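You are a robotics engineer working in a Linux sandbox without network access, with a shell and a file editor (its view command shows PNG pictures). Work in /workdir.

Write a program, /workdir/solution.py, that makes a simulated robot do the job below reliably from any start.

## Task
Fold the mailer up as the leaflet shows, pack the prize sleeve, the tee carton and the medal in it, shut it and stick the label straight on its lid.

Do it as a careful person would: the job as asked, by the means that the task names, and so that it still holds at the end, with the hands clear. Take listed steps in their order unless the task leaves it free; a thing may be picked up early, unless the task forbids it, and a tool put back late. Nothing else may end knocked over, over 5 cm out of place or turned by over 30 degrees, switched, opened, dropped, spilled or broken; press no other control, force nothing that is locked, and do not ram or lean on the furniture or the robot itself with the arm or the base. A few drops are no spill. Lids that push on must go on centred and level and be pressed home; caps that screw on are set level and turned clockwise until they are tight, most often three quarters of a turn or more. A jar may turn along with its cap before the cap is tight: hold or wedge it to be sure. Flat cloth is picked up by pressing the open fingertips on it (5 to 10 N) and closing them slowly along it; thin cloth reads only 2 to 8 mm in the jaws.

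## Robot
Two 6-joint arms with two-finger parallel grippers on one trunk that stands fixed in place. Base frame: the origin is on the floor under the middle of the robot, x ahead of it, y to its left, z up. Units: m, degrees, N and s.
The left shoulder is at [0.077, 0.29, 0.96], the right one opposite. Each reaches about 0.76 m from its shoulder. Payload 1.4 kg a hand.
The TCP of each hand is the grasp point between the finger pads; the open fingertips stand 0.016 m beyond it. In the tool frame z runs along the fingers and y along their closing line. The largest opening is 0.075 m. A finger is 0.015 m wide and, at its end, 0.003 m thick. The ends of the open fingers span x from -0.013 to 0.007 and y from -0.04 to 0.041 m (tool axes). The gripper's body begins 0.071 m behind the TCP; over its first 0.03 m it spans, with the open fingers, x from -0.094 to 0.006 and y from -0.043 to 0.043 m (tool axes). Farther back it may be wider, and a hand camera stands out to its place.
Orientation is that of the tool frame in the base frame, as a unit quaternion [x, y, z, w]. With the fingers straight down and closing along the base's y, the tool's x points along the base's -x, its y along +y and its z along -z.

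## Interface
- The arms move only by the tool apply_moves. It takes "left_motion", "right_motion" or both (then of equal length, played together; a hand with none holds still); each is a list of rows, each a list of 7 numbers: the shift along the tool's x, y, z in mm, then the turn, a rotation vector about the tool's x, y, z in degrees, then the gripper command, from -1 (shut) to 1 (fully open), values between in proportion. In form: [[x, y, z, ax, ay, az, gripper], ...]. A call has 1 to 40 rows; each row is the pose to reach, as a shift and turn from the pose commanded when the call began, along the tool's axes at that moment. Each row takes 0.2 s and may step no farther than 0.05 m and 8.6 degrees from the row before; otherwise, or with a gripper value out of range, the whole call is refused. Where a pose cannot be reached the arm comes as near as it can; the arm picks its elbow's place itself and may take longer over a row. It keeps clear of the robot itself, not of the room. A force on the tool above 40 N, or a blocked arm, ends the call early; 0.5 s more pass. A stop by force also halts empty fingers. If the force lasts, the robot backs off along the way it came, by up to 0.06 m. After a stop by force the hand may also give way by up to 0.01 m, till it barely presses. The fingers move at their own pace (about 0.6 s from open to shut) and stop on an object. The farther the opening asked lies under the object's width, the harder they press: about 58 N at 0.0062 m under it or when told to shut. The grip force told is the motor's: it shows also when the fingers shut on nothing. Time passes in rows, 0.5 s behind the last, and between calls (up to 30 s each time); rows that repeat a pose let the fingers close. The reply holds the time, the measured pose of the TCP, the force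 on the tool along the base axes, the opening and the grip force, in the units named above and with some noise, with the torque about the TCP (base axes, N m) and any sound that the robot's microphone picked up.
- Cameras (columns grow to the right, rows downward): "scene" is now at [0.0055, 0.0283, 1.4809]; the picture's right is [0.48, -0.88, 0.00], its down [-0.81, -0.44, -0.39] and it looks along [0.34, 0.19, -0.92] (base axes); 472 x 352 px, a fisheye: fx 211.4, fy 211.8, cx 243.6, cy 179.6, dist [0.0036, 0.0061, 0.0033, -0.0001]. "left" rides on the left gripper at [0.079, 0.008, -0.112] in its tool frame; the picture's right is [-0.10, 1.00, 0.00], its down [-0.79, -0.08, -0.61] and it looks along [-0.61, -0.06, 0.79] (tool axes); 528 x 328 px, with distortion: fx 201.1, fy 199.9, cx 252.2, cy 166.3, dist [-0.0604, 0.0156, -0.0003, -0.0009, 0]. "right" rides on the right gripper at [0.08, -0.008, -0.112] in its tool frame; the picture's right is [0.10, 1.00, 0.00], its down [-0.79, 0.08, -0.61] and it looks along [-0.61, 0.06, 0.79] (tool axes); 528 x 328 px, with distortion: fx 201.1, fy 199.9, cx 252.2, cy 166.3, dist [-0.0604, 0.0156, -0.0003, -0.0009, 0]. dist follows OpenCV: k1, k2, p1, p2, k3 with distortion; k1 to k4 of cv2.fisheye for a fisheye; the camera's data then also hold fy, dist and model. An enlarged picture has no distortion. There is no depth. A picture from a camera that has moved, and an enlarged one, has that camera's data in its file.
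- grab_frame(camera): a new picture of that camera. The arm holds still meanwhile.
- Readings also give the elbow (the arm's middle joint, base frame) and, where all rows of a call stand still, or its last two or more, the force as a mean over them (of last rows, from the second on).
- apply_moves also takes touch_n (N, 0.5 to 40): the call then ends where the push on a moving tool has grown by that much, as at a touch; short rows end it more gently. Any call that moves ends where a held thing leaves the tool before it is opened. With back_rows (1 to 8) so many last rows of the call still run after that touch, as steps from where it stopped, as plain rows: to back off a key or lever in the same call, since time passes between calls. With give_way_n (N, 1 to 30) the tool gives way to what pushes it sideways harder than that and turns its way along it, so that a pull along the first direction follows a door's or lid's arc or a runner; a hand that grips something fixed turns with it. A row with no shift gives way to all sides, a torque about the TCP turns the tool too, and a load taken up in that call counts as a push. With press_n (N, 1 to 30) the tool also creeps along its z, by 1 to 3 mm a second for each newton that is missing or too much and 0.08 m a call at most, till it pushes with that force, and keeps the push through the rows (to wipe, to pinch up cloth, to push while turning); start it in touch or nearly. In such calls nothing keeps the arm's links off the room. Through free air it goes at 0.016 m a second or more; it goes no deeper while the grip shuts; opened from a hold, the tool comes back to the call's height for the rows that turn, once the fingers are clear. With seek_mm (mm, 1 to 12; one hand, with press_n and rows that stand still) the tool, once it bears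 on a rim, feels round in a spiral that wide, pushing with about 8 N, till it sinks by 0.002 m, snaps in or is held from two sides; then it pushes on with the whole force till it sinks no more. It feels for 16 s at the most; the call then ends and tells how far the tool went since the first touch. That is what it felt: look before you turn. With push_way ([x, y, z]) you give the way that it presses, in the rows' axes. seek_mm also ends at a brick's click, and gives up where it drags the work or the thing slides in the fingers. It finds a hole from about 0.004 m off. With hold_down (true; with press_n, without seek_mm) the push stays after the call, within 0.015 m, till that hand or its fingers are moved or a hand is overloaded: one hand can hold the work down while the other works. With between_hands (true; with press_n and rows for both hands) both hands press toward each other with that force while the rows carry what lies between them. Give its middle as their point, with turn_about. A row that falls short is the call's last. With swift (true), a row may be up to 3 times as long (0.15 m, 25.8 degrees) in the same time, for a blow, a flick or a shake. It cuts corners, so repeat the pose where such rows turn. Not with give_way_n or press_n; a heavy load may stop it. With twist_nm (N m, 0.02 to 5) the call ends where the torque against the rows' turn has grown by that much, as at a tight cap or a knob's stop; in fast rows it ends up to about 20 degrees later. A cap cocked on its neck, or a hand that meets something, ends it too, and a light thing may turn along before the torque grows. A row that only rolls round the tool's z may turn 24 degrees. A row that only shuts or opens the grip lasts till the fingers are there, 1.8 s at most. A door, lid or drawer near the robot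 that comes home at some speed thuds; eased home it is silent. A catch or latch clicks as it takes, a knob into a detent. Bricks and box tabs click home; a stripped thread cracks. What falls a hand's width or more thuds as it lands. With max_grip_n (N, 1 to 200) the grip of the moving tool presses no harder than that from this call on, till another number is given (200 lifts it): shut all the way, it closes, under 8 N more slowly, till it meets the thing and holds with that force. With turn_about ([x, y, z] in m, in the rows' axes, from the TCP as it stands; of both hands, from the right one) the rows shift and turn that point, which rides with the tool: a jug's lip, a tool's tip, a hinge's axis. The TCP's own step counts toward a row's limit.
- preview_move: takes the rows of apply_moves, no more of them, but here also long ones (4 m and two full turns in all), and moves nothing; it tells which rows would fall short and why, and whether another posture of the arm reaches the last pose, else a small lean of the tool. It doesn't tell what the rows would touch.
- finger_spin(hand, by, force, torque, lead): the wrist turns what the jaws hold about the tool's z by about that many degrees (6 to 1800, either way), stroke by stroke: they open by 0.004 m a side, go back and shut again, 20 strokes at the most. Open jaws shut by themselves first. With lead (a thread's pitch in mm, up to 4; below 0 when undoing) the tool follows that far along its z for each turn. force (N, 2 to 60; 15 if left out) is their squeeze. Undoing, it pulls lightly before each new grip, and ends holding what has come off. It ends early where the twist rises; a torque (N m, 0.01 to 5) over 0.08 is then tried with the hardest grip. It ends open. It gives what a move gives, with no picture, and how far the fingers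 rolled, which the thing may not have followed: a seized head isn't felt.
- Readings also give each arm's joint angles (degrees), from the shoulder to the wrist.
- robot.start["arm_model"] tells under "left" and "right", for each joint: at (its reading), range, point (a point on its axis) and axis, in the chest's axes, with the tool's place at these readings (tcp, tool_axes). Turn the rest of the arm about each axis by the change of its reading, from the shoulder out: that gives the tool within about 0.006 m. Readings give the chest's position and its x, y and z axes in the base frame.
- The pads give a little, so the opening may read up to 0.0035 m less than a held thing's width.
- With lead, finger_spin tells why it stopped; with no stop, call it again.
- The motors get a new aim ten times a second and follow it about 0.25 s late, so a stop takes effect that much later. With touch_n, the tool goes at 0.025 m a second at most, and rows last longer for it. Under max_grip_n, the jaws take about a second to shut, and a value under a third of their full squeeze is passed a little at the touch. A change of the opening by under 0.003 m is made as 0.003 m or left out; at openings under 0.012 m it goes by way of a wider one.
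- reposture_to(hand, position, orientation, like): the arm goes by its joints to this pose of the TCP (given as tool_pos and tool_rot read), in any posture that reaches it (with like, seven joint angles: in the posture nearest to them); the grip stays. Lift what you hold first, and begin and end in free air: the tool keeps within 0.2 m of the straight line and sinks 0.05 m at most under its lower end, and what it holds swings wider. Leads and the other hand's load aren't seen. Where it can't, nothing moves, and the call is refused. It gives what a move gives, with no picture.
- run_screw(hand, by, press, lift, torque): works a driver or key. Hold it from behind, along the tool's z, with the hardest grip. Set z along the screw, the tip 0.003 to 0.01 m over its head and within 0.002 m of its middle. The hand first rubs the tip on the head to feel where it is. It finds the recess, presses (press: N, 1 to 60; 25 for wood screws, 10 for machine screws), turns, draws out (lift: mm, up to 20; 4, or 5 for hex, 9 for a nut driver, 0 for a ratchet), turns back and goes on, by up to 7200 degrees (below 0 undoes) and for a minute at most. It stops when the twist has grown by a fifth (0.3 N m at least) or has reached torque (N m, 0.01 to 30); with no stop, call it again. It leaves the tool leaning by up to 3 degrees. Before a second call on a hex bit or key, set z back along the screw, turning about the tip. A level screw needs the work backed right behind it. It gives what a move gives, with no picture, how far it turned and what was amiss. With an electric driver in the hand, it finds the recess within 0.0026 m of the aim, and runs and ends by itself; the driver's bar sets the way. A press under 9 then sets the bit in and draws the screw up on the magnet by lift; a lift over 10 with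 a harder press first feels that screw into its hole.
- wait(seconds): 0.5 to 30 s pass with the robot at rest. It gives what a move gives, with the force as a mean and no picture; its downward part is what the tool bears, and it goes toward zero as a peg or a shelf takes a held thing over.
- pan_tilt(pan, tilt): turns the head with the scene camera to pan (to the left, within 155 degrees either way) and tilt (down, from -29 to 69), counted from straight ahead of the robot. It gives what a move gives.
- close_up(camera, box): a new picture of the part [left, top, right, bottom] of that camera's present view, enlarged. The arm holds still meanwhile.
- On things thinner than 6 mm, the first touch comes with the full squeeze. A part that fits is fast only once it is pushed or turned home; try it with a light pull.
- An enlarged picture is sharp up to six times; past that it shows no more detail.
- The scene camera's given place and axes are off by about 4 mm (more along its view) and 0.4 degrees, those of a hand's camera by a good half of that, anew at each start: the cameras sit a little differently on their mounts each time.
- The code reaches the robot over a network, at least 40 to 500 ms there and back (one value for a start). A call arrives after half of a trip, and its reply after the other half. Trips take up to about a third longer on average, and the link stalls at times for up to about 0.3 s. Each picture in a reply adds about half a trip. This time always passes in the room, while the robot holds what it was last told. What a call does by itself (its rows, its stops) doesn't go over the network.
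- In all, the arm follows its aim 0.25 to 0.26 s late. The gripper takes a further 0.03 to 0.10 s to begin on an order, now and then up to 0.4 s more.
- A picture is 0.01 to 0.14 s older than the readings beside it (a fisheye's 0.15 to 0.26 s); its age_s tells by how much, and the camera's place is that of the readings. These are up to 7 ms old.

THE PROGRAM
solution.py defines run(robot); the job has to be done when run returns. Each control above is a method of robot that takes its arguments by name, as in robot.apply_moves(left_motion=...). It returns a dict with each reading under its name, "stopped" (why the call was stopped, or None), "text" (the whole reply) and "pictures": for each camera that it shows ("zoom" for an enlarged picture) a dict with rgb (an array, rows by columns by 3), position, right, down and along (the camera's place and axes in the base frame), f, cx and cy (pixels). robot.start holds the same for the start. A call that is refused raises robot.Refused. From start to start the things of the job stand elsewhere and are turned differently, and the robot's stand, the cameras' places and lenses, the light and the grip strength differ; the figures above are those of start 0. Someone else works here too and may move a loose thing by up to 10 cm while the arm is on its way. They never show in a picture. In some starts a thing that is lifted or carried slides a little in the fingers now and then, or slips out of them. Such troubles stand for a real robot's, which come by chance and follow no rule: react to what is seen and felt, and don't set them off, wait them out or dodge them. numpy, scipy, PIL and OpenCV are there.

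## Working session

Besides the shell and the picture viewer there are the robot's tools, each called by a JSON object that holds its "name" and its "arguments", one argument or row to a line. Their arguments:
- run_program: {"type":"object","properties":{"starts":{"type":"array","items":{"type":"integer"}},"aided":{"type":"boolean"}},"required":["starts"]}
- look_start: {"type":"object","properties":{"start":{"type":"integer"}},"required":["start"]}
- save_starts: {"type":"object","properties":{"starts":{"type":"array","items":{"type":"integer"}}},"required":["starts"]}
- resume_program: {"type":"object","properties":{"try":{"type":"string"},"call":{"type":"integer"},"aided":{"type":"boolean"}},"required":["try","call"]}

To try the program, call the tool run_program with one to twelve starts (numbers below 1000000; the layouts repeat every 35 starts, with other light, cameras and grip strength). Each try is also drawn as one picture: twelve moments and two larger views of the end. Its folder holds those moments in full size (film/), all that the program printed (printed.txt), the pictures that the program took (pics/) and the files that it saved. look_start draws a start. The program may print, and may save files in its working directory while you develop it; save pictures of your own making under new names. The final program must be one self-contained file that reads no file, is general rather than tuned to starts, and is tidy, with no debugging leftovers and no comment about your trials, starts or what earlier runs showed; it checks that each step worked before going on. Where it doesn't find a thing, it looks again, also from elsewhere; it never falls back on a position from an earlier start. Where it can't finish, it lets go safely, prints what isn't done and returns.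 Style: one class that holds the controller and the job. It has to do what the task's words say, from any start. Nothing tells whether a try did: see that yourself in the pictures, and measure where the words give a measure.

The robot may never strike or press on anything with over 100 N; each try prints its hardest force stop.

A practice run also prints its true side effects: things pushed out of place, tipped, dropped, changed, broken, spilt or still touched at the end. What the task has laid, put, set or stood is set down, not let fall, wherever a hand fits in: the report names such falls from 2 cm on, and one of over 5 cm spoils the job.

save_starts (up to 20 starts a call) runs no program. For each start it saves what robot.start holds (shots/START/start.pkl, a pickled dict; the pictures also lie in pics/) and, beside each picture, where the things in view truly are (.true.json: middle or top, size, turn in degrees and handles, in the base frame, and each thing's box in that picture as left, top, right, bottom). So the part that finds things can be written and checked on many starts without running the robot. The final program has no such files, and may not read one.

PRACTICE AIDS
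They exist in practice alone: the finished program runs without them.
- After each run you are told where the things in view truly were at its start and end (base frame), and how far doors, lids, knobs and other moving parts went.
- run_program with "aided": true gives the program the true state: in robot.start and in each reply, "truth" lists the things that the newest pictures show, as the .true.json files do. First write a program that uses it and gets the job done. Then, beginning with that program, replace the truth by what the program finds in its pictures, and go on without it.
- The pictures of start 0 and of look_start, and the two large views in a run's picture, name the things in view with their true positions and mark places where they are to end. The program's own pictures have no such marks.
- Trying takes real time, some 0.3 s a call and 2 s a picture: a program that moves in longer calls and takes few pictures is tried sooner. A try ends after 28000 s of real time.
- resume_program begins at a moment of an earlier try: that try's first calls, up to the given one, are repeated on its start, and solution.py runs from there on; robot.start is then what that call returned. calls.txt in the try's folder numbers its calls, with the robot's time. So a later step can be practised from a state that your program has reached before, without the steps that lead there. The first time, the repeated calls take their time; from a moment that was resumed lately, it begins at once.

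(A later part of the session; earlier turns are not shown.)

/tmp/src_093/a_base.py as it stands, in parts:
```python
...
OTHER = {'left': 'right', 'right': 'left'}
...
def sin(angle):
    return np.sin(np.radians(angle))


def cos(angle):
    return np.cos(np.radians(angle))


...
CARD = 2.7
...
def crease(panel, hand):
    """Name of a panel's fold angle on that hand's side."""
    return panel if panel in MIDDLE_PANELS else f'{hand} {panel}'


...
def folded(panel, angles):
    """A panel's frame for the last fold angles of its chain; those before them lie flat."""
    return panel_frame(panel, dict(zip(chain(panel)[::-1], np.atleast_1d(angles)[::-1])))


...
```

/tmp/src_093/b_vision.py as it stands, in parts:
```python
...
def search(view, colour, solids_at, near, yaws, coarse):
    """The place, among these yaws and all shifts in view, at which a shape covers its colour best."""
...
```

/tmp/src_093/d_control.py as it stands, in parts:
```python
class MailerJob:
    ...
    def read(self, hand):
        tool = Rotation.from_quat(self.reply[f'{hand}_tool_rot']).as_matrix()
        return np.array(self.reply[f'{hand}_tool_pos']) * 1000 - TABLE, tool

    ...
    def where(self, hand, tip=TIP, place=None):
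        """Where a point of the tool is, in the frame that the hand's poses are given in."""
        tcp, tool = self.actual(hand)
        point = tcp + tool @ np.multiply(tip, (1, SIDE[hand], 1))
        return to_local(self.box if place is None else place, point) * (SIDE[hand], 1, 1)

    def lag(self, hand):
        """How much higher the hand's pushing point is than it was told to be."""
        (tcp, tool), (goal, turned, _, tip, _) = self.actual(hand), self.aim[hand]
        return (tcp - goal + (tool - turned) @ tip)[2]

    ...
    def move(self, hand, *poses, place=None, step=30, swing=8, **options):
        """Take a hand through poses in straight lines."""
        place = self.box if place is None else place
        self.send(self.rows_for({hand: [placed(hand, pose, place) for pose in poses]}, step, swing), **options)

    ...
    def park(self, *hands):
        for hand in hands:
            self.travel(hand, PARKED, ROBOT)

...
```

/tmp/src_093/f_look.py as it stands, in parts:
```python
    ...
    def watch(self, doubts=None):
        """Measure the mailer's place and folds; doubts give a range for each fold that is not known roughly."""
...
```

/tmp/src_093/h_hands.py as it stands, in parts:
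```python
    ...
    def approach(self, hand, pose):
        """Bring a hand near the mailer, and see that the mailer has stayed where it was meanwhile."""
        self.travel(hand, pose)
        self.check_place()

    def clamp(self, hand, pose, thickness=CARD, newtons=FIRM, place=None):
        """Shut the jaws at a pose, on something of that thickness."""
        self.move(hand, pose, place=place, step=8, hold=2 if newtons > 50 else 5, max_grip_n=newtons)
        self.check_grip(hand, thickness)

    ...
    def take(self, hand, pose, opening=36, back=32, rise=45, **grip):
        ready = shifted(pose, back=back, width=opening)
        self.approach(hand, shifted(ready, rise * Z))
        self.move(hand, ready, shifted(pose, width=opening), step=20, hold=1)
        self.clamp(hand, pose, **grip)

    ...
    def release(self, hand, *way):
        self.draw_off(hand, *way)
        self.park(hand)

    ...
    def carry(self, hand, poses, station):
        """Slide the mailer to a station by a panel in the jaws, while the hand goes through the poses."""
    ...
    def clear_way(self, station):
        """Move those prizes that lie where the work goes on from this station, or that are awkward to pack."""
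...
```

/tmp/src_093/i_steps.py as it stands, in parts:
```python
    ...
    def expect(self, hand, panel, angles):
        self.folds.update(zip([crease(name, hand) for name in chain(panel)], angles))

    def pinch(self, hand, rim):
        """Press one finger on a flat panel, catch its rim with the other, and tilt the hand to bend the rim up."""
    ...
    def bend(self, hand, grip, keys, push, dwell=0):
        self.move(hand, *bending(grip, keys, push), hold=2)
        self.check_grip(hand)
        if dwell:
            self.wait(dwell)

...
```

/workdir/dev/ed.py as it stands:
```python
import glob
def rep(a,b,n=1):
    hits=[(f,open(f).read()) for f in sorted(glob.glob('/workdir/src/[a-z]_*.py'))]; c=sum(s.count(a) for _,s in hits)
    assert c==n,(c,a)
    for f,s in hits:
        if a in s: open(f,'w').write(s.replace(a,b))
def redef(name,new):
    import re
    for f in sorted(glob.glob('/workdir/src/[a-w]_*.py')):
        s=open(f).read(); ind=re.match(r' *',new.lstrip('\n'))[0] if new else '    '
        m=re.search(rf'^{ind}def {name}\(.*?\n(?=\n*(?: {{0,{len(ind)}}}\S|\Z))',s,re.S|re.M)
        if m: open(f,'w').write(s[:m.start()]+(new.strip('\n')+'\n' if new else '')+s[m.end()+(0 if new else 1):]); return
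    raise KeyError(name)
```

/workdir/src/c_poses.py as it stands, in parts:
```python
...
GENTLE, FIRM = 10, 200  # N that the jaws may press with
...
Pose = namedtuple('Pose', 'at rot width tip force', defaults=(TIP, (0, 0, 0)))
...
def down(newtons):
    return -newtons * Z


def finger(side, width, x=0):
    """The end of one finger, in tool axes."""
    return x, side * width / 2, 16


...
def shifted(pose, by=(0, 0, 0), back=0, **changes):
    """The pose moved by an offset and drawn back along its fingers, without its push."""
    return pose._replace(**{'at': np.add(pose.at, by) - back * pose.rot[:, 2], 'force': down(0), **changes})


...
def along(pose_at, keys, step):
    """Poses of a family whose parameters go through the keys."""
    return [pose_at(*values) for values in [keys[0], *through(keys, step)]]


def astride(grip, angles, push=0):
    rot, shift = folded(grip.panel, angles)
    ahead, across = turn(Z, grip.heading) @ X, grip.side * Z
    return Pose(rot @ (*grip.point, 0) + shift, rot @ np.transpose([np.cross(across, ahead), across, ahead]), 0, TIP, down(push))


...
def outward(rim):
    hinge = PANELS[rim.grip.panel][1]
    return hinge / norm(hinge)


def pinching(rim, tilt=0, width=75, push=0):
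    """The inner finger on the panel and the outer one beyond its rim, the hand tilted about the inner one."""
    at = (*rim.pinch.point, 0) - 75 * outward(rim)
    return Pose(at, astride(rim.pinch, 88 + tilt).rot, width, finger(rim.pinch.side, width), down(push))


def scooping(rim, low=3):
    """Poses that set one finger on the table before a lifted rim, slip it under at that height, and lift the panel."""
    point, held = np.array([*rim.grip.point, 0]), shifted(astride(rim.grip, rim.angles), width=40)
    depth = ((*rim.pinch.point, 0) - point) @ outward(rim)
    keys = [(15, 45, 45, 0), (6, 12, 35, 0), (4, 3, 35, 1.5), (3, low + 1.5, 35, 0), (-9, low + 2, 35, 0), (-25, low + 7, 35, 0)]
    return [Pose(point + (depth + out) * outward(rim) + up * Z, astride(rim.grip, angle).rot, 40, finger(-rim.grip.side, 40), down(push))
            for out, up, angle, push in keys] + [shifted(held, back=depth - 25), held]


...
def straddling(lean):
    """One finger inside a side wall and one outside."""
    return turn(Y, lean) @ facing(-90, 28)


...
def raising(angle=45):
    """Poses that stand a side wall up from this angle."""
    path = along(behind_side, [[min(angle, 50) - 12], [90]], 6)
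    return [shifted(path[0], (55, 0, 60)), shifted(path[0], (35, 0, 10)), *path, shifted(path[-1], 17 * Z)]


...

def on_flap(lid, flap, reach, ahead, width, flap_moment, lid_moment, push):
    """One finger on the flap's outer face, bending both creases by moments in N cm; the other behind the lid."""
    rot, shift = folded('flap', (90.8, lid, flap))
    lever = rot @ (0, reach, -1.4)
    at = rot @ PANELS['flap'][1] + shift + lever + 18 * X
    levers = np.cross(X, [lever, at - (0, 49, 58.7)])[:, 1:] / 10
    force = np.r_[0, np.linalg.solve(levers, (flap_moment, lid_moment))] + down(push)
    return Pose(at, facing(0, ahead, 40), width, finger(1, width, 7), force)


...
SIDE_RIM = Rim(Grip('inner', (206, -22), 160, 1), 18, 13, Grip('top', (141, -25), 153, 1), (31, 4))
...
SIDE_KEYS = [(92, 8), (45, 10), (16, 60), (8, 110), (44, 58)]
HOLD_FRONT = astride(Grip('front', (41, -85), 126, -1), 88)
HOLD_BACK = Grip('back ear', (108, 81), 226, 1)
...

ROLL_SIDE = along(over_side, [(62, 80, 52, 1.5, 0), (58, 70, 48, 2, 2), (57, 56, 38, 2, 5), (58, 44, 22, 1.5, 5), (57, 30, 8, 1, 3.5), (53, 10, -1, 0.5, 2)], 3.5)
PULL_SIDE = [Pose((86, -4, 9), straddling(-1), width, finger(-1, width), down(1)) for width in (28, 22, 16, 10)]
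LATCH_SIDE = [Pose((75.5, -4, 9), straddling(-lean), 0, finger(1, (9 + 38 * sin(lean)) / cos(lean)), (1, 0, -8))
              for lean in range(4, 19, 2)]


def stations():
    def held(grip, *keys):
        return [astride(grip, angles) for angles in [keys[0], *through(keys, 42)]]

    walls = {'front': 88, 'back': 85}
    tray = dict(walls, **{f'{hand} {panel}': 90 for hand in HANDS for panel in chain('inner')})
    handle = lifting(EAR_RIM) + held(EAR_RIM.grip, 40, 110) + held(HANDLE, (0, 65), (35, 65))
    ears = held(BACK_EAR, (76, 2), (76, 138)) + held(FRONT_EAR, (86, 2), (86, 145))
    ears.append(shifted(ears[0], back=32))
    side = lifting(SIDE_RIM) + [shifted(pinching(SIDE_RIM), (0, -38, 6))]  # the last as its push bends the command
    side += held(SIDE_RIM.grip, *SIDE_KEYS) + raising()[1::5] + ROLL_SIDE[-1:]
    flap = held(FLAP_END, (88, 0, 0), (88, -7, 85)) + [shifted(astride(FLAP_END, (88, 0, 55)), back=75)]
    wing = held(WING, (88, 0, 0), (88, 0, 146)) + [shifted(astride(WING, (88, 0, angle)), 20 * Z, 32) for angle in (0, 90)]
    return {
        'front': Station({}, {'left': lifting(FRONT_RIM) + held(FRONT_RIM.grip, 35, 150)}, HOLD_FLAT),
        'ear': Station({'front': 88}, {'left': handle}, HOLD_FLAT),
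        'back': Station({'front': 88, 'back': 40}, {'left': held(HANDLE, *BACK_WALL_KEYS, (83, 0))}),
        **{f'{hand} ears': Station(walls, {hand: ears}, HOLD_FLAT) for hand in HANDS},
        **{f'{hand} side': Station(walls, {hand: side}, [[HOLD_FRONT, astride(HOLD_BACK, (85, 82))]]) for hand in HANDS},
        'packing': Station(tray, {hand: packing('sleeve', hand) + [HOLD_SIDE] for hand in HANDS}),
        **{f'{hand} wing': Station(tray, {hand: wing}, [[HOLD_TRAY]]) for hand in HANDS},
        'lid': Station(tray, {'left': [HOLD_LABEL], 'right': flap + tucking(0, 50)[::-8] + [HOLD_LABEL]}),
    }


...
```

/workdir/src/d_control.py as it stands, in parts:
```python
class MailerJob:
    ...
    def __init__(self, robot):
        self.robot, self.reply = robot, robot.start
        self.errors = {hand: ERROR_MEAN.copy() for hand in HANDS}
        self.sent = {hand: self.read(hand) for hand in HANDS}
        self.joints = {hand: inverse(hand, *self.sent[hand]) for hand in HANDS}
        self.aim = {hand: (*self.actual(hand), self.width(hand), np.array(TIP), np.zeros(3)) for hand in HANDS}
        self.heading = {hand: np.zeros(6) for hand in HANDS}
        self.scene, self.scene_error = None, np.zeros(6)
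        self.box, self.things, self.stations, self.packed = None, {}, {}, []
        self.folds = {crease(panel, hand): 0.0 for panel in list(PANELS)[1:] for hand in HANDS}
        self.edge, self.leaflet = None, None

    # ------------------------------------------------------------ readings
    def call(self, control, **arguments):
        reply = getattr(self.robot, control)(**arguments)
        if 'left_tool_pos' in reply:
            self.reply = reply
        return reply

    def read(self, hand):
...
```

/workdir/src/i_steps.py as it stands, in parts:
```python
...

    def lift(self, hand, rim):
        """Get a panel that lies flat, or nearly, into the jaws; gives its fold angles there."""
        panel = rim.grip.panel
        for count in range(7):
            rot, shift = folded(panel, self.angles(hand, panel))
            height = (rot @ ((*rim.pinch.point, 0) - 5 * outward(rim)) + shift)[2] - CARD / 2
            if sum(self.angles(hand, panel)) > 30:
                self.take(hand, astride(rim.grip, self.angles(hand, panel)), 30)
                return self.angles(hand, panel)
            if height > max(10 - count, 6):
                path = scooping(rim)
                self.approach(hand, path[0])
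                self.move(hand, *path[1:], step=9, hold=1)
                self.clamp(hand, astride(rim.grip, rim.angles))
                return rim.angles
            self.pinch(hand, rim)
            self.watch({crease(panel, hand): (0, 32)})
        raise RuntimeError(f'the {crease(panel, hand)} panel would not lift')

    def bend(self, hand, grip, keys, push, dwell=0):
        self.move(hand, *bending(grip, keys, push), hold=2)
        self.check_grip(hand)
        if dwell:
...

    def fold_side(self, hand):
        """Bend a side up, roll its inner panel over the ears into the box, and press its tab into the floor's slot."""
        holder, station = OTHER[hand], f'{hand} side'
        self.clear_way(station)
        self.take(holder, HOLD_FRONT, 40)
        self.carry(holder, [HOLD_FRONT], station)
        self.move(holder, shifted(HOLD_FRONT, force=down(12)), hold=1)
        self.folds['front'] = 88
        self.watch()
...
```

```bash
cd /workdir && ls runs | tail -3; cat runs/096*/log.txt | cut -c1-220; cat src/g_plan.py
```

```text
094_start61
095_start61
096_start61
[366 854s] grip take>clamp>check_grip left 2.1
[374 884s]   ! move stopped in row 18 (left hand): the held thing left the tool; the commanded pose is now the measured one
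[378 890s] peek pull off [-0.9 -1.   0.3] tilt 0 Lo=90 Lt=69 Li=111 Lfe=90 Rfe=85 Lbe=90 Rbe=81
[378 890s]    tip [77.1 -3.9 11.2] w 8.8 [1.7, -0.8, 0.0] 15.6 lag [-1.6 -2.9 -2.8]
[381 893s] peek light off [-0.9 -1.   0.3] tilt 0 Lo=90 Lt=70 Li=110 Lfe=90 Rfe=85 Lbe=90 Rbe=81
[381 893s]    tip [77.5 -3.6 11.3] w 9.1 [-0.1, 0.7, -0.6] 7.4 lag [-1.3 -2.5 -2.7]
[384 895s] peek lean4 off [-0.9 -1.  -0.7] tilt 0 Lo=90 Lt=72 Li=108 Lfe=90 Rfe=85 Lbe=90 Rbe=81
[384 895s]    tip [77.7 -3.9 10.8] w 9.5 [-0.4, -1.0, 1.0] 7.0 lag [-1.4 -3.5 -3.5]
[387 897s] peek lean8 off [-0.9 -1.  -0.7] tilt 0 Lo=90 Lt=75 Li=106 Lfe=90 Rfe=85 Lbe=90 Rbe=81
[387 897s]    tip [78.4 -5.9 10.1] w 10.9 [-1.1, 1.5, 3.6] 14.4 lag [-3.2 -4.2 -4.7]
[388 899s]   ! move heard: click
[390 899s] peek lean12 off [-0.9 -1.  -0.7] tilt 1 Lo=90 Lt=80 Li=100 Lfe=90 Rfe=85 Lbe=90 Rbe=81
[390 899s]    tip [79.  -6.4 11.1] w 12.9 [-2.5, 2.8, 7.0] 23.2 lag [-3.6 -4.9 -4.4]
[393 901s] peek lean16 off [-0.9 -1.   0.3] tilt 1 Lo=90 Lt=82 Li=99 Lfe=90 Rfe=85 Lbe=90 Rbe=82
[393 901s]    tip [79.2 -7.1 12.2] w 15.7 [-1.8, 3.1, 7.0] 23.1 lag [-4.  -5.9 -4.1]
[396 906s] peek free off [ 0.1 -1.  -0.7] tilt 0 Lo=90 Lt=82 Li=98 Lfe=89 Rfe=85 Rbe=81 Lw=-3
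[396 906s]    tip [80.9 -3.4 80.6] w 0.0 [-0.3, 0.4, -0.6] 46.5 lag [-1.4  0.6 -3.4]
[399 908s] peek press0 off [ 0.1 -1.  -0.7] tilt 0 Lo=90 Lt=82 Li=98 Lfe=89 Rfe=85 Lbe=89 Rbe=81 Lw=-3
[399 908s]    tip [79.4 -5.3 61.6] w 0.0 [-1.3, 1.0, 0.4] 46.6 lag [-1.4  1.6 -1.4]
[402 910s] peek press8 off [ 0.1 -1.  -0.7] tilt 0 Lo=90 Lt=82 Li=98 Lfe=89 Rfe=85 Lbe=89 Rbe=81 Lw=-3
[402 910s]    tip [80.4 -7.6 57.9] w 0.0 [1.6, 0.6, 8.5] 45.8 lag [-3.7  2.4 -1. ]
[405 912s] peek press16 off [-0.9 -1.  -0.7] tilt 0 Lo=90 Lt=82 Li=98 Lfe=89 Rfe=85 Lbe=89 Rbe=81 Lw=-3
[405 912s]    tip [81.8 -9.6 55.2] w 0.0 [1.2, 0.7, 15.3] 45.9 lag [-5.7  3.5 -3.7]
[408 914s] peek press22 off [-0.9 -1.  -0.7] tilt 0 Lo=90 Lt=82 Li=98 Lfe=89 Rfe=85 Lbe=89 Rbe=81 Lw=-3
[408 914s]    tip [ 83.1 -12.   52.2] w 0.0 [1.0, 0.8, 21.8] 46.0 lag [-8.1  4.5 -6.6]
    # ------------------------------------------------------------ planning

    def room(self, points, things):
        """Distance from each point to the leaflet or the nearest of these things."""
        gaps = [sample(*self.leaflet, np.clip(points, -600, 1100)) if self.leaflet else np.full(points.shape[:-1], np.inf)]
        return np.min(gaps + [cuboid_distance(place, SIZES[name], points) for name, place in things.items() if name in SIZES], 0)

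    def fixtures(self):
        return {'block': self.things['block']}

    def ease(self, hand, poses, places, things):
        """How easily the hand takes all the poses at each place; below zero it cannot, or would touch something."""
        places = np.reshape(places, (-1, 3))
        ease = np.full(len(places), self.AMPLE)
        for pose in poses:
            live, (centres, radii) = ease > -self.AMPLE, hand_spheres(pose.width)
            tcp, tool, _, tip, _ = placed(hand, pose, places[live])
            gap = (self.room(tcp[:, None] + centres @ tool.swapaxes(1, 2), things) - radii).min(1)
            if pose.at[2] < 5:  # fingers that bear on the table need it under them
                gap = np.minimum(gap, (tcp + tool @ TIP)[:, 0] - abs(tool[:, 0, 1]) * pose.width / 2 - self.edge - 4)
            ease[live] = np.min([ease[live], reach_margin(hand, tcp, tool), gap / 2], 0)
        return ease

    def box_ease(self, folds, places):
        """The like for the mailer, which must stay off the fixtures and on the table."""
        places = np.reshape(places, (-1, 1, 3))
        points = to_world(places, outline_points(mailer_solids((0, 0, 0), folds), 35))
        gaps = [self.room(points, self.fixtures()).min(1), points[..., 0].min(1) - max(self.edge - 80, STAND[0]),
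                places[:, 0, 0] - self.edge - 65]
        return np.minimum(np.min(gaps, 0) / 2, self.AMPLE)

    def hold_ease(self, station, places, things):
        """The ease of each way to hold the mailer at each place, with regard to the working arm too."""
        (hand, work), = STATIONS[station].work.items()
        places, holder = np.reshape(places, (-1, 3)), OTHER[hand]
        worker = np.array([arm_points(hand, *placed(hand, pose, places)[:2]) for pose in work])

        def spare(pose):
            return arms_apart(worker, arm_points(holder, *placed(holder, pose, places)[:2])).min(0) / 3 - 4

        return np.array([np.min([self.ease(holder, poses, places, things), *map(spare, poses)], 0)
                         for poses in STATIONS[station].holds])

    def best_hold(self, station, place, things):
        return STATIONS[station].holds[self.hold_ease(station, place, things).argmax()]

    def fitness(self, station, places):
        """How well each place suits a station, in terms of ease."""
        (folds, work, holds), places = STATIONS[station], np.reshape(places, (-1, 3))
        tests = [partial(self.box_ease, folds)] + [partial(self.ease, *part, things=self.fixtures()) for part in work.items()]
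        tests += [lambda at: self.hold_ease(station, at, self.fixtures()).max(0)] * bool(holds)
        lack = np.zeros(len(places))
        for test in tests:
            live = lack < max(1.5 * self.AMPLE, lack.min() + 1)
            lack[live] = np.hypot(lack[live], self.AMPLE - test(places[live]))
        return self.AMPLE - lack

    def apart(self, a, b):
        return norm(wrap(np.subtract(a, b), np.array([1e4, 1e4, 360])) * self.LEVER)

    def way(self, start, goal, folds):
        """Places that lead the mailer from one place to another, turning either way and round what is between."""
        def cost(places):
            return len(places) + np.sum((self.AMPLE - self.box_ease(folds, places)) ** 2) / 4

        def path(swing, detour):
            keys = np.linspace(start, (*goal[:2], start[2] + swing), 5)[[0, 1, 3, 4]] + np.outer([0, 1, 1, 0], detour)
            return np.array([start, *through(keys * self.LEVER, 12) / self.LEVER])

        swing = wrap(goal[2] - start[2])
        swings = [swing, swing - np.copysign(360, swing)][:1 + (abs(swing) > 90)]
        return min((path(swing, (x, y, 0)) for swing in swings for x in (0, -25, 25, 50) for y in (0, 40, -40, 80, 130)), key=cost)

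    def plan(self):
        """Choose where the mailer stands for each part of the work, so that it is slid little."""
        grid = np.array(list(product(range(300, 541, 15), range(-120, 301, 20), range(-138, 1, 6))), float)
        trails, costs = [[self.box]], 0
        for station in STATIONS:
            fitness = self.fitness(station, grid)
            good = np.argsort(self.apart(grid, (410, 60, -70)) / 1000 - fitness)[:800]
            far = self.apart(grid[good, None], [trail[-1] for trail in trails])
            total = costs + far / 100 + (far > 0) - fitness[good, None]
            trails, costs = [trails[i] + [place] for i, place in zip(total.argmin(1), grid[good])], total.min(1)
        self.stations = dict(zip(STATIONS, trails[costs.argmin()][1:]))

    def used_space(self, first):
        """Balls that hold the mailer and the hands from a station on, as far as they come near the table."""
        place, folds, points, balls = self.box, self.folds, [], []
        for station, goal in list(self.stations.items())[list(STATIONS).index(first):]:
            points.extend(to_world(self.way(place, goal, folds)[:, None], outline_points(mailer_solids((0, 0, 0), folds), 30)))
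            place, (folds, work, holds) = goal, STATIONS[station]
            for hand in HANDS if holds else work:
                for pose in work.get(hand) or self.best_hold(station, place, self.fixtures()):
                    (tcp, tool), (centres, radii) = placed(hand, pose, place)[:2], hand_spheres(pose.width)
                    balls.append(np.c_[tcp + centres @ tool.T, radii])
        balls = np.vstack(balls + [np.insert(np.vstack(points), 3, 5, axis=1)])
        return balls[balls[:, 2] - balls[:, 3] < 70]
```

```bash
cd /workdir && cat src/a_base.py
```

```text
"""Fold up the mailer, pack the three prizes, shut the lid and stick the label on it.

Lengths are in mm and angles in degrees; world axes are the base's, with z counted from the table top.
A place is (x, y, yaw) on the table. Hand poses are given in the frame of a place as the right hand needs
them, and are mirrored in x for the left hand.
"""
import re
from collections import namedtuple
from contextlib import suppress
from functools import partial
from itertools import product

import cv2
import numpy as np
from scipy.ndimage import binary_fill_holes, distance_transform_edt, map_coordinates
from scipy.optimize import lsq_linear
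from scipy.spatial import cKDTree
from scipy.spatial.transform import Rotation

HANDS = ('left', 'right')
SIDE = {'left': -1, 'right': 1}
OTHER = {'left': 'right', 'right': 'left'}
X, Y, Z = np.eye(3)
TABLE = 740 * Z
MIDDLE = 480 * X  # of the arms' working range


# ---------------------------------------------------------------- geometry

def sin(angle):
    return np.sin(np.radians(angle))


def cos(angle):
    return np.cos(np.radians(angle))


def atan(y, x):
    return np.degrees(np.arctan2(y, x))


def norm(vectors):
    return np.linalg.norm(vectors, axis=-1)


def wrap(angle, period=360):
    return (angle + period / 2) % period - period / 2


def turn(axis, angle):
    """Rotation matrix about a unit axis; an array of angles gives a stack of them."""
    skew = np.array([[0, -axis[2], axis[1]], [axis[2], 0, -axis[0]], [-axis[1], axis[0], 0]])
    angle = np.asarray(angle)[..., None, None]
    return np.eye(3) + sin(angle) * skew + (1 - cos(angle)) * (skew @ skew)


def matrix_of(vector):
    return Rotation.from_rotvec(np.radians(vector)).as_matrix()


def vector_of(matrix):
    return np.degrees(Rotation.from_matrix(matrix).as_rotvec())


def to_world(place, points):
    place = np.asarray(place, float)
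    return (turn(Z, place[..., 2]) @ np.asarray(points)[..., None])[..., 0] + place * (1, 1, 0)


def to_local(place, points):
    return (np.asarray(points) - (place[0], place[1], 0)) @ turn(Z, place[2])


def through(keys, step):
    """Values that lead from the first key through the others, no more than a step apart."""
    keys = np.array(keys, float)
    return [value for a, b in zip(keys, keys[1:]) for value in np.linspace(a, b, int(np.max(abs(b - a)) / step) + 2)[1:]]


# ---------------------------------------------------------------- the arms

JOINT_RANGE = np.array([[-148, -88, 20, -88, 2, -118], [173, 118, 162, 88, 178, 118]])
STIFFNESS = np.radians([80, 80, 80, 10, 10, 10]) * 1000  # N mm a degree
LINK_WEIGHTS = 9.81 * np.array([1.2, 0.9, 0.45, 0.4, 0.7])
WRIST, CAMERA_MOUNT = np.array([(-44, 0, -166.3), (80, 0, -112)])  # in tool axes
STAND = (156, 100)  # x and z of the upper front edge of the robot's stand
ARM_GUARD = np.add.outer(*[[52, 60, 74, 45, 57, 40, 55, 80]] * 2)  # the robot keeps the two arms' points so far apart
ARM_GUARD[5:, 5:] -= 45  # the wrists are kept apart by the poses themselves
ARM_ERRORS = 15  # the entries of the error model that concern the fingers; the rest concern the camera
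ERROR_MEAN = np.r_[[0] * 6, 0.08, 0.12, 0.6, 1.1, [0] * 11]
ERROR_SPREAD = np.r_[[2] * 6, 0.06, 0.08, 0.6, 0.8, 7, 7, 4, 0.4, 0.8, [3] * 3, [0.3] * 3]


def forward(hand, q):
    """TCP, tool axes, and a point on and the direction of each joint's axis."""
    s = SIDE[hand]
    pivots = np.array([(60, 220), (80, 220), (80, 484), (325, 544), (399, 544), (399, 544), (565.3, 500)])
    pivots = np.insert(pivots, 1, -300 * s, axis=1)
    axes, tool = np.array([Z * s, Y, Y, Y, -Z * s, X * s]), turn(Y, 90)
    for i, angle in enumerate(q - np.array([0, 0, 90, 0, 90, 0])):
        rot = turn(axes[i], angle)
        pivots[i:], axes[i:], tool = (pivots[i:] - pivots[i]) @ rot.T + pivots[i], axes[i:] @ rot.T, rot @ tool
    return pivots[6], tool, pivots[:6], axes


def inverse(hand, tcp, tool):
    """Joint angles for a tool pose, or a stack of them; a pose too far off gives an elbow out of range."""
    s, upper, fore = SIDE[hand], 264, np.hypot(245, 60)
    wrist = tcp + tool @ WRIST - (60, -300 * s, 220)
    azimuth = atan(wrist[..., 1], wrist[..., 0])
    local = turn(Z, -azimuth) @ tool
    yaw = np.degrees(np.arcsin(np.clip(local[..., 1, 2], -1, 1)))
    pitch = atan(-local[..., 2, 2], local[..., 0, 2])
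    out, up = norm(wrist[..., :2]) - 20 - 74 * cos(pitch), wrist[..., 2] + 74 * sin(pitch)
    stretch = (out ** 2 + up ** 2 - upper ** 2 - fore ** 2) / (2 * upper * fore)
    bend = np.degrees(np.arccos(np.clip(stretch, -1, 1))) - 100 * np.maximum(stretch - 1, 0)
    shoulder = atan(out, up) - atan(fore * sin(bend), upper + fore * cos(bend))
    elbow = bend + atan(60, 245)
    rest = turn(Z, -yaw) @ turn(Y, -pitch) @ local
    return np.stack([s * azimuth, shoulder, elbow, wrap(pitch - shoulder - elbow + 90), 90 - s * yaw,
                     s * atan(rest[..., 2, 1], rest[..., 1, 1])], -1)


def reach_margin(hand, tcp, tool):
    """Degrees left to the nearest joint limit, or the like for the room between the hand and the robot's stand."""
    q = inverse(hand, tcp, tool)
    margin = np.minimum(q - JOINT_RANGE[0], JOINT_RANGE[1] - q).min(-1)
    for centre, radius in ((WRIST, 52), (WRIST + 90 * Z, 63), (CAMERA_MOUNT, 30), (0 * Z, 30)):
        beyond = (tcp + tool @ centre)[..., ::2] - STAND
        margin = np.minimum(margin, (norm(np.maximum(beyond, 0)) - radius) / 3)
    return margin


def nearest_joints(hand, tcp, tool, tip):
    """Joint angles within their ranges; at a limit the tool leans, but its tip keeps its place."""
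    q, limits = inverse(hand, tcp, tool), JOINT_RANGE + [[1], [-1]]
    for _ in range(4 * (q != np.clip(q, *limits)).any()):
        q = np.clip(q, *limits)
        at, rot, pivots, axes = forward(hand, q)
        slopes = np.c_[np.radians(np.cross(axes, at + rot @ tip - pivots)), axes / 3].T
        q += lsq_linear(slopes, np.r_[tcp - at + (tool - rot) @ tip, vector_of(tool @ rot.T) / 3], np.clip(limits - q, -9, 9)).x
    return q


def arm_points(hand, tcp, tool):
    """Points from the middle of the upper arm to the wrist."""
    q, wrist = inverse(hand, tcp, tool), tcp + tool @ WRIST
    links = np.stack([turn(Z, SIDE[hand] * q[..., 0]) @ turn(Y, q[..., 1:last].sum(-1) - crank) @ Z
                      for last, crank in ((2, 0), (3, atan(60, 245)), (4, 0))], -2)
    lengths = [(130, 252, 74), (65, 252, 74), (0, 252, 74), (0, 160, 74), (0, 70, 74), (0, 0, 74), (0, 0, 37), (0, 0, 0)]
    return wrist[..., None, :] - lengths @ links


def arms_apart(one, other):
    """The room between two arms' points beyond what the robot insists on."""
    return (norm(one[..., None, :] - other[..., None, :, :]) - ARM_GUARD).min((-2, -1))


def error_basis(hand, q):
    """True less read tool pose (shift, turn) for a unit of each joint offset, sag, base and camera error."""
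    tcp, tool, pivots, axes = forward(hand, q)

    def twist(axis, point):
        return np.r_[np.radians(np.cross(axis, tcp - point)), axis]

    centres = np.vstack([(pivots[1:4] + pivots[2:5]) / 2, pivots[4] + np.outer([10, 70], tool[:, 2])])
    joints = [twist(axis, pivot) for axis, pivot in zip(axes, pivots)]
    sag = [joints[i] * (LINK_WEIGHTS[i - 1:] @ np.cross(Z, centres[i - 1:] - pivots[i]) @ axes[i]) / 1000
           for i in range(1, 5)]
    base = [*np.eye(6)[:3], twist(X, pivots[1]), twist(Y, pivots[1])]
    camera = [np.r_[axis, 0, 0, 0] for axis in tool.T] + [twist(axis, tcp + tool @ CAMERA_MOUNT) for axis in tool.T]
    return np.array(joints + sag + base + camera).T


def hand_spheres(width):
    """Centres (tool axes) and radii of balls that make up a hand."""
    fingers = [(x, s * (width / 2 + r / 2), 16 - back, r) for s in (-1, 1)
               for back, r in ((5, 7), (20, 9), (40, 13), (64, 18)) for x in (7 - r / 2, r / 2 - 13 - 0.7 * back)]
    body = [(x, y, -90, 26) for x in (-74, -44, -14) for y in (-22, 22)] + [(-44, 0, z, 40) for z in (-130, -166, -200)]
    balls = np.array(fingers + body + [(18, 0, -126, 15), (44, 0, -126, 15), (84, 0, -118, 30)])
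    return balls[:, :3], balls[:, 3]


# ---------------------------------------------------------------- the things

CARD = 2.7
EAR = [(80, 52), (88, 54.5), (124, 55.5), (124, 88), (99.5, 102.5), (80, 104)]
FLAP = [(66.5, 200.6), (66.5, 228), (64.5, 238), (59.5, 245), (52, 250), (43, 251.5)]
FRONT = [(0, -96), (7, -98.5), (10.5, -106), (80, -106), (80, -104), (80, -52), (80, -49)]
BACK = [(80, 49), (80, 52), (80, 104), (80, 106.3), (72, 106.3)]
LID = [(72, 106.3), (72, 108), (72, 194), (72, 200.6), (66.5, 200.6)]


def both_halves(half):
    return half + [(-x, y) for x, y in half[::-1] if x]


# name: parent, a point on the crease, outline in the flat blank; those from 'outer' on are there twice
PANELS = {
    'floor': (None, None, both_halves([(83.3, -49), (83.3, 49)])),
    'front': ('floor', -49 * Y, both_halves(FRONT)),
    'back': ('floor', 49 * Y, both_halves(BACK)),
    'lid': ('back', 106.3 * Y, both_halves(LID)),
    'flap': ('lid', 200.6 * Y, both_halves(FLAP)),
    'outer': ('floor', 83.3 * X, [(83.3, -50.3), (140.3, -50.3), (140.3, 50.3), (83.3, 50.3)]),
    'top': ('outer', 140.3 * X, [(140.3, -46.3), (147.2, -46.3), (147.2, 46.3), (140.3, 46.3)]),
    'inner': ('top', 147.2 * X, [(147.2, -46.3), (201, -43.3), (201, 43.3), (147.2, 46.3)]),
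    'front ear': ('front', 80 * X, [(x, -y) for x, y in EAR[::-1]]),
    'back ear': ('back', 80 * X, EAR),
    'wing': ('lid', 72 * X, [(72, 108), (90, 115), (103, 126), (119, 148), (119, 177), (72, 194)]),
}
MIDDLE_PANELS = list(PANELS)[:5]
SIZES = {'sleeve': (43, 88, 43), 'tee carton': (40, 76, 18), 'medal': (50, 50, 18), 'block': (84, 104, 64),
         'open box': (245, 125, 205), 'shut box': (170, 102, 60)}
PRIZES = ('sleeve', 'tee carton', 'medal')
LABEL = np.array([(28, -36, 0), (28, 36, 0), (-28, 36, 0), (-28, -36, 0)])
LABEL_GRIP = -23 * Y
BLOCK_BEHIND_LABEL = 15 * Y  # the block's size includes the label's free end


def crease(panel, hand):
    """Name of a panel's fold angle on that hand's side."""
    return panel if panel in MIDDLE_PANELS else f'{hand} {panel}'


def panel_frame(panel, folds):
    """Rotation and shift that take a panel from the flat blank to where these fold angles put it."""
    parent, hinge, _ = PANELS[panel]
    if parent is None:
        return np.eye(3), CARD / 2 * Z
    rot, shift = panel_frame(parent, folds)
    own = turn(np.array([hinge[1], -hinge[0], 0]) / norm(hinge), folds.get(panel, 0))
    return rot @ own, shift + rot @ (hinge - own @ hinge)


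def chain(panel):
    """The panels that lead from the floor to this one."""
    return chain(PANELS[panel][0]) + [panel] if PANELS[panel][0] else []


def folded(panel, angles):
    """A panel's frame for the last fold angles of its chain; those before them lie flat."""
    return panel_frame(panel, dict(zip(chain(panel)[::-1], np.atleast_1d(angles)[::-1])))


def panel_faces(panel):
    """The two printed faces of a flat panel and the faces of its cut edges, all wound anticlockwise."""
    outline = np.insert(np.array(PANELS[panel][2], float), 2, 0, axis=1)
    hinges = [hinge for name, (parent, hinge, _) in PANELS.items() if parent and panel in (name, parent)]
    up = CARD / 2 * Z
    faces = [(outline + up, 1), (outline[::-1] - up, 1)]
    for a, b in zip(outline, np.roll(outline, -1, 0)):
        if not any(np.allclose(abs(np.array([a, b]) @ hinge), hinge @ hinge) for hinge in hinges):
            faces.append((np.array([a - up, b - up, b + up, a + up]), 0))
    return faces


FACES = {panel: panel_faces(panel) for panel in PANELS}


def mailer_solids(place, folds):
    """Each panel's faces (corners, whether printed) in the world."""
    solids = []
    for hand in HANDS:
        own = {panel: folds.get(crease(panel, hand), 0) for panel in PANELS}
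        axes = turn(Z, place[2]) * (SIDE[hand], 1, 1)
        for panel in PANELS:
            if hand == 'right' or panel not in MIDDLE_PANELS:
                rot, shift = panel_frame(panel, own)
                rot, shift = (axes @ rot).T, axes @ shift + (place[0], place[1], 0)
                solids.append([(face[::SIDE[hand]] @ rot + shift, printed) for face, printed in FACES[panel]])
    return solids


def thing_solids(name, place, base=0, slope=0):
    """A prize's faces, or the label's, which may slope down from where it is held."""
    if name == 'label':
        corners = (LABEL - LABEL_GRIP) @ turn(X, slope) + LABEL_GRIP + (base or SIZES['block'][2]) * Z
        return [[(to_world(place, corners), 1)]]
    width, length, height = SIZES[name]
    low = to_world(place, [(x * width / 2, y * length / 2, base) for x, y in both_halves([(1, -1), (1, 1)])])
    high = low + height * Z
    return [[(high, 1)] + [(np.array([low[i - 1], low[i], high[i], high[i - 1]]), 1) for i in range(4)]]


def outline_points(solids, pitch=12):
    """Points along the rim of each solid's first face, and along a rim half that size."""
    rims = [np.array(through([*solid[0][0], solid[0][0][0]], pitch)) for solid in solids]
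    return np.vstack(rims + [(rim[::2] + rim.mean(0)) / 2 for rim in rims])


def cuboid_distance(place, size, points):
    beyond = abs(to_local(place, points)) - (size[0] / 2, size[1] / 2, size[2])
    return norm(np.maximum(beyond, 0)) + np.minimum(beyond.max(-1), 0)
```

```bash
cd /workdir && cat > /tmp/e1.py <<'EOF'
exec(open('/workdir/dev/ed.py').read())
rep('''def pinching(rim,''', '''def depth(rim):
    return np.subtract(rim.pinch.point, rim.grip.point) @ outward(rim)[:2]


def pinching(rim,''')
redef('scooping', '''
def scooping(rim, low=3):
    """Poses that set one finger on the table before a lifted rim, slip it under at that height, and lift the panel."""
    edge, held = (*rim.grip.point, 0) + depth(rim) * outward(rim), shifted(astride(rim.grip, rim.angles), width=40)
    keys = [(15, 45, 45, 0), (6, 12, 35, 0), (4, 3, 35, 1.5), (3, low + 1.5, 35, 0), (-9, low + 2, 35, 0), (-25, low + 7, 35, 0)]
    return [Pose(edge + out * outward(rim) + up * Z, astride(rim.grip, angle).rot, 40, finger(-rim.grip.side, 40), down(push))
            for out, up, angle, push in keys] + [shifted(held, back=depth(rim) - 25), held]
''')
rep('''PULL_SIDE = [Pose((86, -4, 9), straddling(-1), width, finger(-1, width), down(1)) for width in (28, 22, 16, 10)]
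LATCH_SIDE = [Pose((75.5, -4, 9), straddling(-lean), 0, finger(1, (9 + 38 * sin(lean)) / cos(lean)), (1, 0, -8))
              for lean in range(4, 19, 2)]
''', '''PULL_SIDE = [Pose((86, -2, 14), straddling(-1), width, finger(-1, width)) for width in (28, 22, 16, 10)]
DOUBLE_WALL = Pose((80, -2, 14), straddling(-1), 0)
''')
rep(''', (57, 30, 8, 1, 3.5), (53, 10, -1, 0.5, 2)], 3.5)''', ''',
                              (57, 30, 8, 1, 3.5), (54, 13, 0, 0.5, 2)], 3.5)''')
rep('''def on_flap(''', '''def latching(lean):
    """The jaws on a double wall, leaning so that they shear its inner panel down."""
    inner = finger(1, (9 + 38 * sin(lean)) / cos(lean))
    return Pose((75.5, -2, 14), straddling(-lean), 0, inner, (1, 0, -min(0.75 * lean, 8)))


def on_flap(''')
rep('''raising()[1::5] + ROLL_SIDE[-1:]''', '''raising()[1::5] + [latching(8)]''')
rep('''            self.reply = reply
        return reply''', '''            self.reply = reply
        self.clicked |= bool(re.search('heard:.*click', reply['text']))
        return reply''')
rep('''        self.edge, self.leaflet = None, None
''', '''        self.edge, self.leaflet, self.clicked = None, None, False
''')
redef('lift', '''
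    def lift(self, hand, rim):
        """Get a panel that lies flat, or nearly, into the jaws; gives its fold angles there."""
        panel = rim.pinch.panel
        for count in range(7):
            rot, shift = folded(panel, self.angles(hand, panel))
            height = (rot @ ((*rim.pinch.point, 0) - 5 * outward(rim)) + shift)[2] - CARD / 2
            angles = self.angles(hand, rim.grip.panel)
            if sum(angles) > 24:
                self.take(hand, astride(rim.grip, angles), 32, depth(rim) + 12, 30)
                return angles
            if height > max(10 - count, 6):
                self.approach(hand, scooping(rim)[0])
                self.move(hand, *scooping(rim)[1:3], step=9, hold=2)
                low = self.where(hand, finger(-rim.grip.side, 40))[2]
                self.move(hand, *scooping(rim, low)[3:], step=9, hold=1)
                self.clamp(hand, astride(rim.grip, rim.angles))
                return rim.angles
            self.pinch(hand, rim)
            self.watch({crease(panel, hand): (0, 32)})
        raise RuntimeError(f'the {crease(panel, hand)} panel would not lift')
''')
redef('fold_side', '''
    def crease_side(self, hand):
        """Break the creases of a side's outer wall and its narrow top, which is too stiff to follow otherwise."""
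        self.bend(hand, SIDE_RIM.grip, [self.lift(hand, SIDE_RIM)] + SIDE_KEYS[:2], 1)
        self.bend(hand, SIDE_RIM.grip, SIDE_KEYS[1:4], 5)
        self.bend(hand, SIDE_RIM.grip, SIDE_KEYS[3:], 0)
        self.expect(hand, 'inner', (45, 50, 10))
        self.release(hand, 30, 75, 10)

    def roll_side(self, hand):
        """Stand a side wall up and roll its inner panel over the ears into the box."""
        path = raising(self.folds[f'{hand} outer'])
        self.approach(hand, path[0])
        self.move(hand, *path[1:], step=20)
        for poses in (ROLL_SIDE[:10], ROLL_SIDE[10:]):
            self.move(hand, *poses, step=10, swing=3, hold=1)
            if self.lag(hand) > 15:
                raise RuntimeError('the inner wall did not roll into the box')
        self.expect(hand, 'inner', (90, 85, 95))
        self.move(hand, *PULL_SIDE, max_grip_n=18)

    def latch_side(self, hand):
        """Work the inner panel down until its tab clicks into the floor's slot."""
        for lean in (12, 14, 16, 16):
            self.clamp(hand, DOUBLE_WALL, 9, 18)
            self.move(hand, *along(latching, [[2], [lean]], 2), hold=3)
            self.move(hand, shifted(latching(lean), width=24), shifted(DOUBLE_WALL, width=16))
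            if self.clicked:
                break
        else:
            print(f'The {hand} inner wall was not heard to click.')
        self.move(hand, shifted(DOUBLE_WALL, width=50), shifted(DOUBLE_WALL, (0, -6, 72), width=50), max_grip_n=FIRM)
        self.park(hand)

    def fold_side(self, hand):
        holder, station = OTHER[hand], f'{hand} side'
        self.clear_way(station)
        self.take(holder, HOLD_FRONT, 40)
        self.carry(holder, [HOLD_FRONT], station)
        self.move(holder, shifted(HOLD_FRONT, force=down(12)), hold=1)
        self.folds['front'], self.clicked = 88, False
        self.watch()
        if sum(self.angles(hand, 'inner')[1:]) < 45:
            self.crease_side(hand)
        if self.folds['back'] < 86.5 and self.folds[f'{holder} outer'] < 45:  # the back ear lies flat only on an upright wall
            self.release(holder, 30)
            self.watch()
            start = self.angles(holder, 'back ear')
            self.take(holder, astride(HOLD_BACK, start), 30)
            self.bend(holder, HOLD_BACK, [start, (90, start[1])], 12)
            self.folds['back'] = 90
        self.watch()
        self.roll_side(hand)
        self.latch_side(hand)
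''')
EOF
python3 /tmp/e1.py && cat src/f_look.py && cat dev/t_plan.py dev/S.py
```

```text
    # ------------------------------------------------------------ finding things

    def overview(self):
        """Top view of the whole table."""
        self.scene = self.call('grab_frame', camera='scene')['pictures']['scene']
        return self.on_table(top_view(self.camera('scene', self.scene), MIDDLE, 640, 3, self.robot_spheres()))

    def find_table(self):
        """Find the table's near edge and map the distance to the leaflet."""
        view = self.overview()
        share = (np.maximum(colour_map(view, 'table'), colour_map(view, 'mailer')) * view.seen).sum(0) / (view.seen.sum(0) + 1)
        ahead = view.corner[0] + np.arange(len(share)) * view.pitch
        self.edge = ahead[np.argmax(np.convolve(share, [1] * 5 + [-1] * 5, 'same') * (ahead > 100))]
        white = binary_fill_holes(np.pad(colour_map(view, 'leaflet') * view.seen > 0.5, ((0, 0), (0, 1)), 'maximum'))
        white = cv2.morphologyEx(np.uint8(white[:, :-1] & (ahead > self.edge)), cv2.MORPH_OPEN, disc(view, 36))
        if not white.any():
            raise RuntimeError('the leaflet was not found')
        self.leaflet = view, np.maximum(distance_transform_edt(1 - white) * view.pitch - 6, 0)

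    def measure(self, name, near, source='scene', **lie):
        """The place of a prize or the label near a spot, or None."""
        solids = partial(thing_solids, name, **lie)
        view = self.view(source, outline_points(solids(near)), 50)
        colour = colour_map(view, name)
        place = search(view, colour, solids, near, near[2] + np.arange(-90, 90, 6), 2)
        place, covariance, matched = fit(view, colour, solids, place, (10, 10, 10), (5, 3, 2))
        return place if matched > 0.55 and np.diag(covariance).max() < 2 else None

    def find(self, name):
        """Measure a thing where it was; else look over the whole table, at last with the hands out of the way."""
        for attempt in range(name not in self.things, 3):
            near = self.things.get(name)
            if attempt:
                self.park(*HANDS[:2 * attempt - 2])
                view = self.overview()
                near = search(view, colour_map(view, name), lambda place: thing_solids(name, place), MIDDLE, range(-180, 0, 20), 2)
            place = self.measure(name, near)
            if place is not None:
                self.things[name] = place
                return place
        raise RuntimeError(f'the {name} was not found')

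    def find_block(self):
        """Measure the label and the block that it lies on; the label's free end is its frame's -y."""
        if 'block' in self.things:
            self.things['label'] = np.r_[to_world(self.things['block'], -BLOCK_BEHIND_LABEL)[:2], self.things['block'][2]]
        try:
            label = self.find('label')
        finally:
            self.things.pop('label', None)
        label[2] = wrap(label[2] + 90, 180) - 90
        self.things['block'] = np.r_[to_world(label, BLOCK_BEHIND_LABEL)[:2], label[2]]
        return label

    def watch(self, doubts=None):
        """Measure the mailer's place and folds; doubts give a range for each fold that is not known roughly."""
        names = list(self.folds)

        def solids(values):
            return mailer_solids(values[:3], dict(self.folds, **dict(zip(names, values[3:]))))

        for attempt in range(3):
            near = self.box
            if attempt or near is None:
                view = self.overview()
                yaws = range(-180, 180, 8) if self.folds['back'] < 45 else self.box[2] + np.arange(-64, 65, 8)
                near = search(view, colour_map(view, 'mailer'), solids, MIDDLE, yaws, 4)
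            view = self.view('scene', outline_points(solids(near)), 45)
            colour = colour_map(view, 'mailer')
            near = search(view, colour, solids, near, near[2] + np.arange(-24, 25, 4), 4)
            near = fit(view, colour, solids, near, (20, 20, 10), (10, 5, 3))[0]
            values = [*near, *likely_folds(view, colour, near, self.folds, doubts or {}).values()]
            values, covariance, self.matched = fit(view, colour, solids, values, [5, 5, 3] + [3] * len(names), (5, 3, 2))
            if self.matched > 0.45 and np.diag(covariance)[:3].max() < 2:
                self.box, self.folds = values[:3], dict(zip(names, values[3:]))
                return
        raise RuntimeError('the mailer was not recognised')

    def watch_lid(self):
        """From above, a lid that stands ajar looks shut; so a hand's camera looks along it from the side."""
        hand = max(HANDS, key=lambda hand: self.ease(hand, [BESIDE_LID], self.box, self.things)[0])
        self.travel(hand, BESIDE_LID)
        camera = self.camera(hand, self.call('grab_frame', camera=hand)['pictures'][hand])
        colour = colour_map(View(np.float32(camera['rgb']), 1, *[None] * 4), 'mailer')
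        self.park(hand)
        for angle in range(0, 91, 2):
            rot, shift = folded('lid', (90, angle))
            above = to_world(self.box, [rot @ (x, y, -7) + shift for x in (-20, 0) for y in range(176, 197, 2)])
            self.folds['lid'] = angle
            if np.mean(map_coordinates(colour, project(camera, above).T[::-1], order=1)) > 0.5:
                break
        self.watch({'lid': (-15, 55), 'flap': (30, 120)} if self.folds['lid'] < 52 else None)

import sys,time; sys.path.insert(0,'/workdir/dev')
from S import *
NM={'sleeve':'prize sleeve','tee carton':'tee carton','medal':'medal'}
L=pickle.load(open('/workdir/data/layouts.pkl','rb'))
def mk(s):
    st=pickle.load(open(f'/workdir/shots/{s}/start.pkl','rb')); l=L[s]; T=l['T']
    class R: start=st
    j=MailerJob(R); j.edge=l['edge']; v=View(*l['leaflet'][0]); m=np.uint8(l['leaflet'][1]<=0); n,lab,stt,_=cv2.connectedComponentsWithStats(m); j.leaflet=v,l['leaflet'][1]
    P=lambda n,d=0:np.array([T[n]['centre'][0]*1000,T[n]['centre'][1]*1000,T[n]['yaw']+d])
    j.box=P('mailer'); j.things={n:P(NM[n],-90) for n in NM}; j.label=P('label'); j.things['block']=np.r_[to_world(j.label,BLOCK_BEHIND_LABEL)[:2],j.label[2]]
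    return j
if __name__=='__main__':
  for s in map(int,sys.argv[1:]) if sys.argv[1:] else range(35):
    j=mk(s); t=time.time(); j.plan(); place,folds=j.box,{}; w=[]
    for n,g in j.stations.items(): w.append(j.box_ease(folds,j.way(place,g,folds)).min()); place,folds=g,STATIONS[n][0]
    print(s,int(j.edge),j.things['block'][:2].astype(int),' '.join(f"{n[0]}{n.split()[-1][0]}({p[0]:.0f},{p[1]:.0f},{p[2]:.0f})={j.fitness(n,p)[0]:.0f}" .replace('=9','') for n,p in j.stations.items()),'way',[(i,round(x)) for i,x in enumerate(w) if x<5],f'{time.time()-t:.0f}s',flush=True)
import glob,pickle,json,os,sys
_src=''.join(open(f).read() for f in sorted(glob.glob('/workdir/src/[a-w]_*.py')))
exec(compile(_src,'src','exec'))
np.set_printoptions(precision=1,suppress=True,linewidth=200)
def load(f):
    d=pickle.load(open(f,'rb')); d['picture']['rgb']=cv2.imdecode(d['picture']['rgb'],1)[:,:,::-1].copy(); return d
def job(d):
    j=MailerJob.__new__(MailerJob); j.__dict__.update(d['state']); j.reply=d['reply']; return j
def save(name,imgs,cols=4,size=300):
    imgs=[cv2.resize(np.uint8(np.clip(i if i.ndim==3 else np.dstack([i*255]*3),0,255)),(size,size),interpolation=cv2.INTER_AREA if len(i)>size else cv2.INTER_LINEAR) for i in imgs]
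    while len(imgs)%cols: imgs.append(imgs[0]*0)
    cv2.imwrite(name,np.vstack([np.hstack(imgs[i:i+cols]) for i in range(0,len(imgs),cols)])[:,:,::-1])
```

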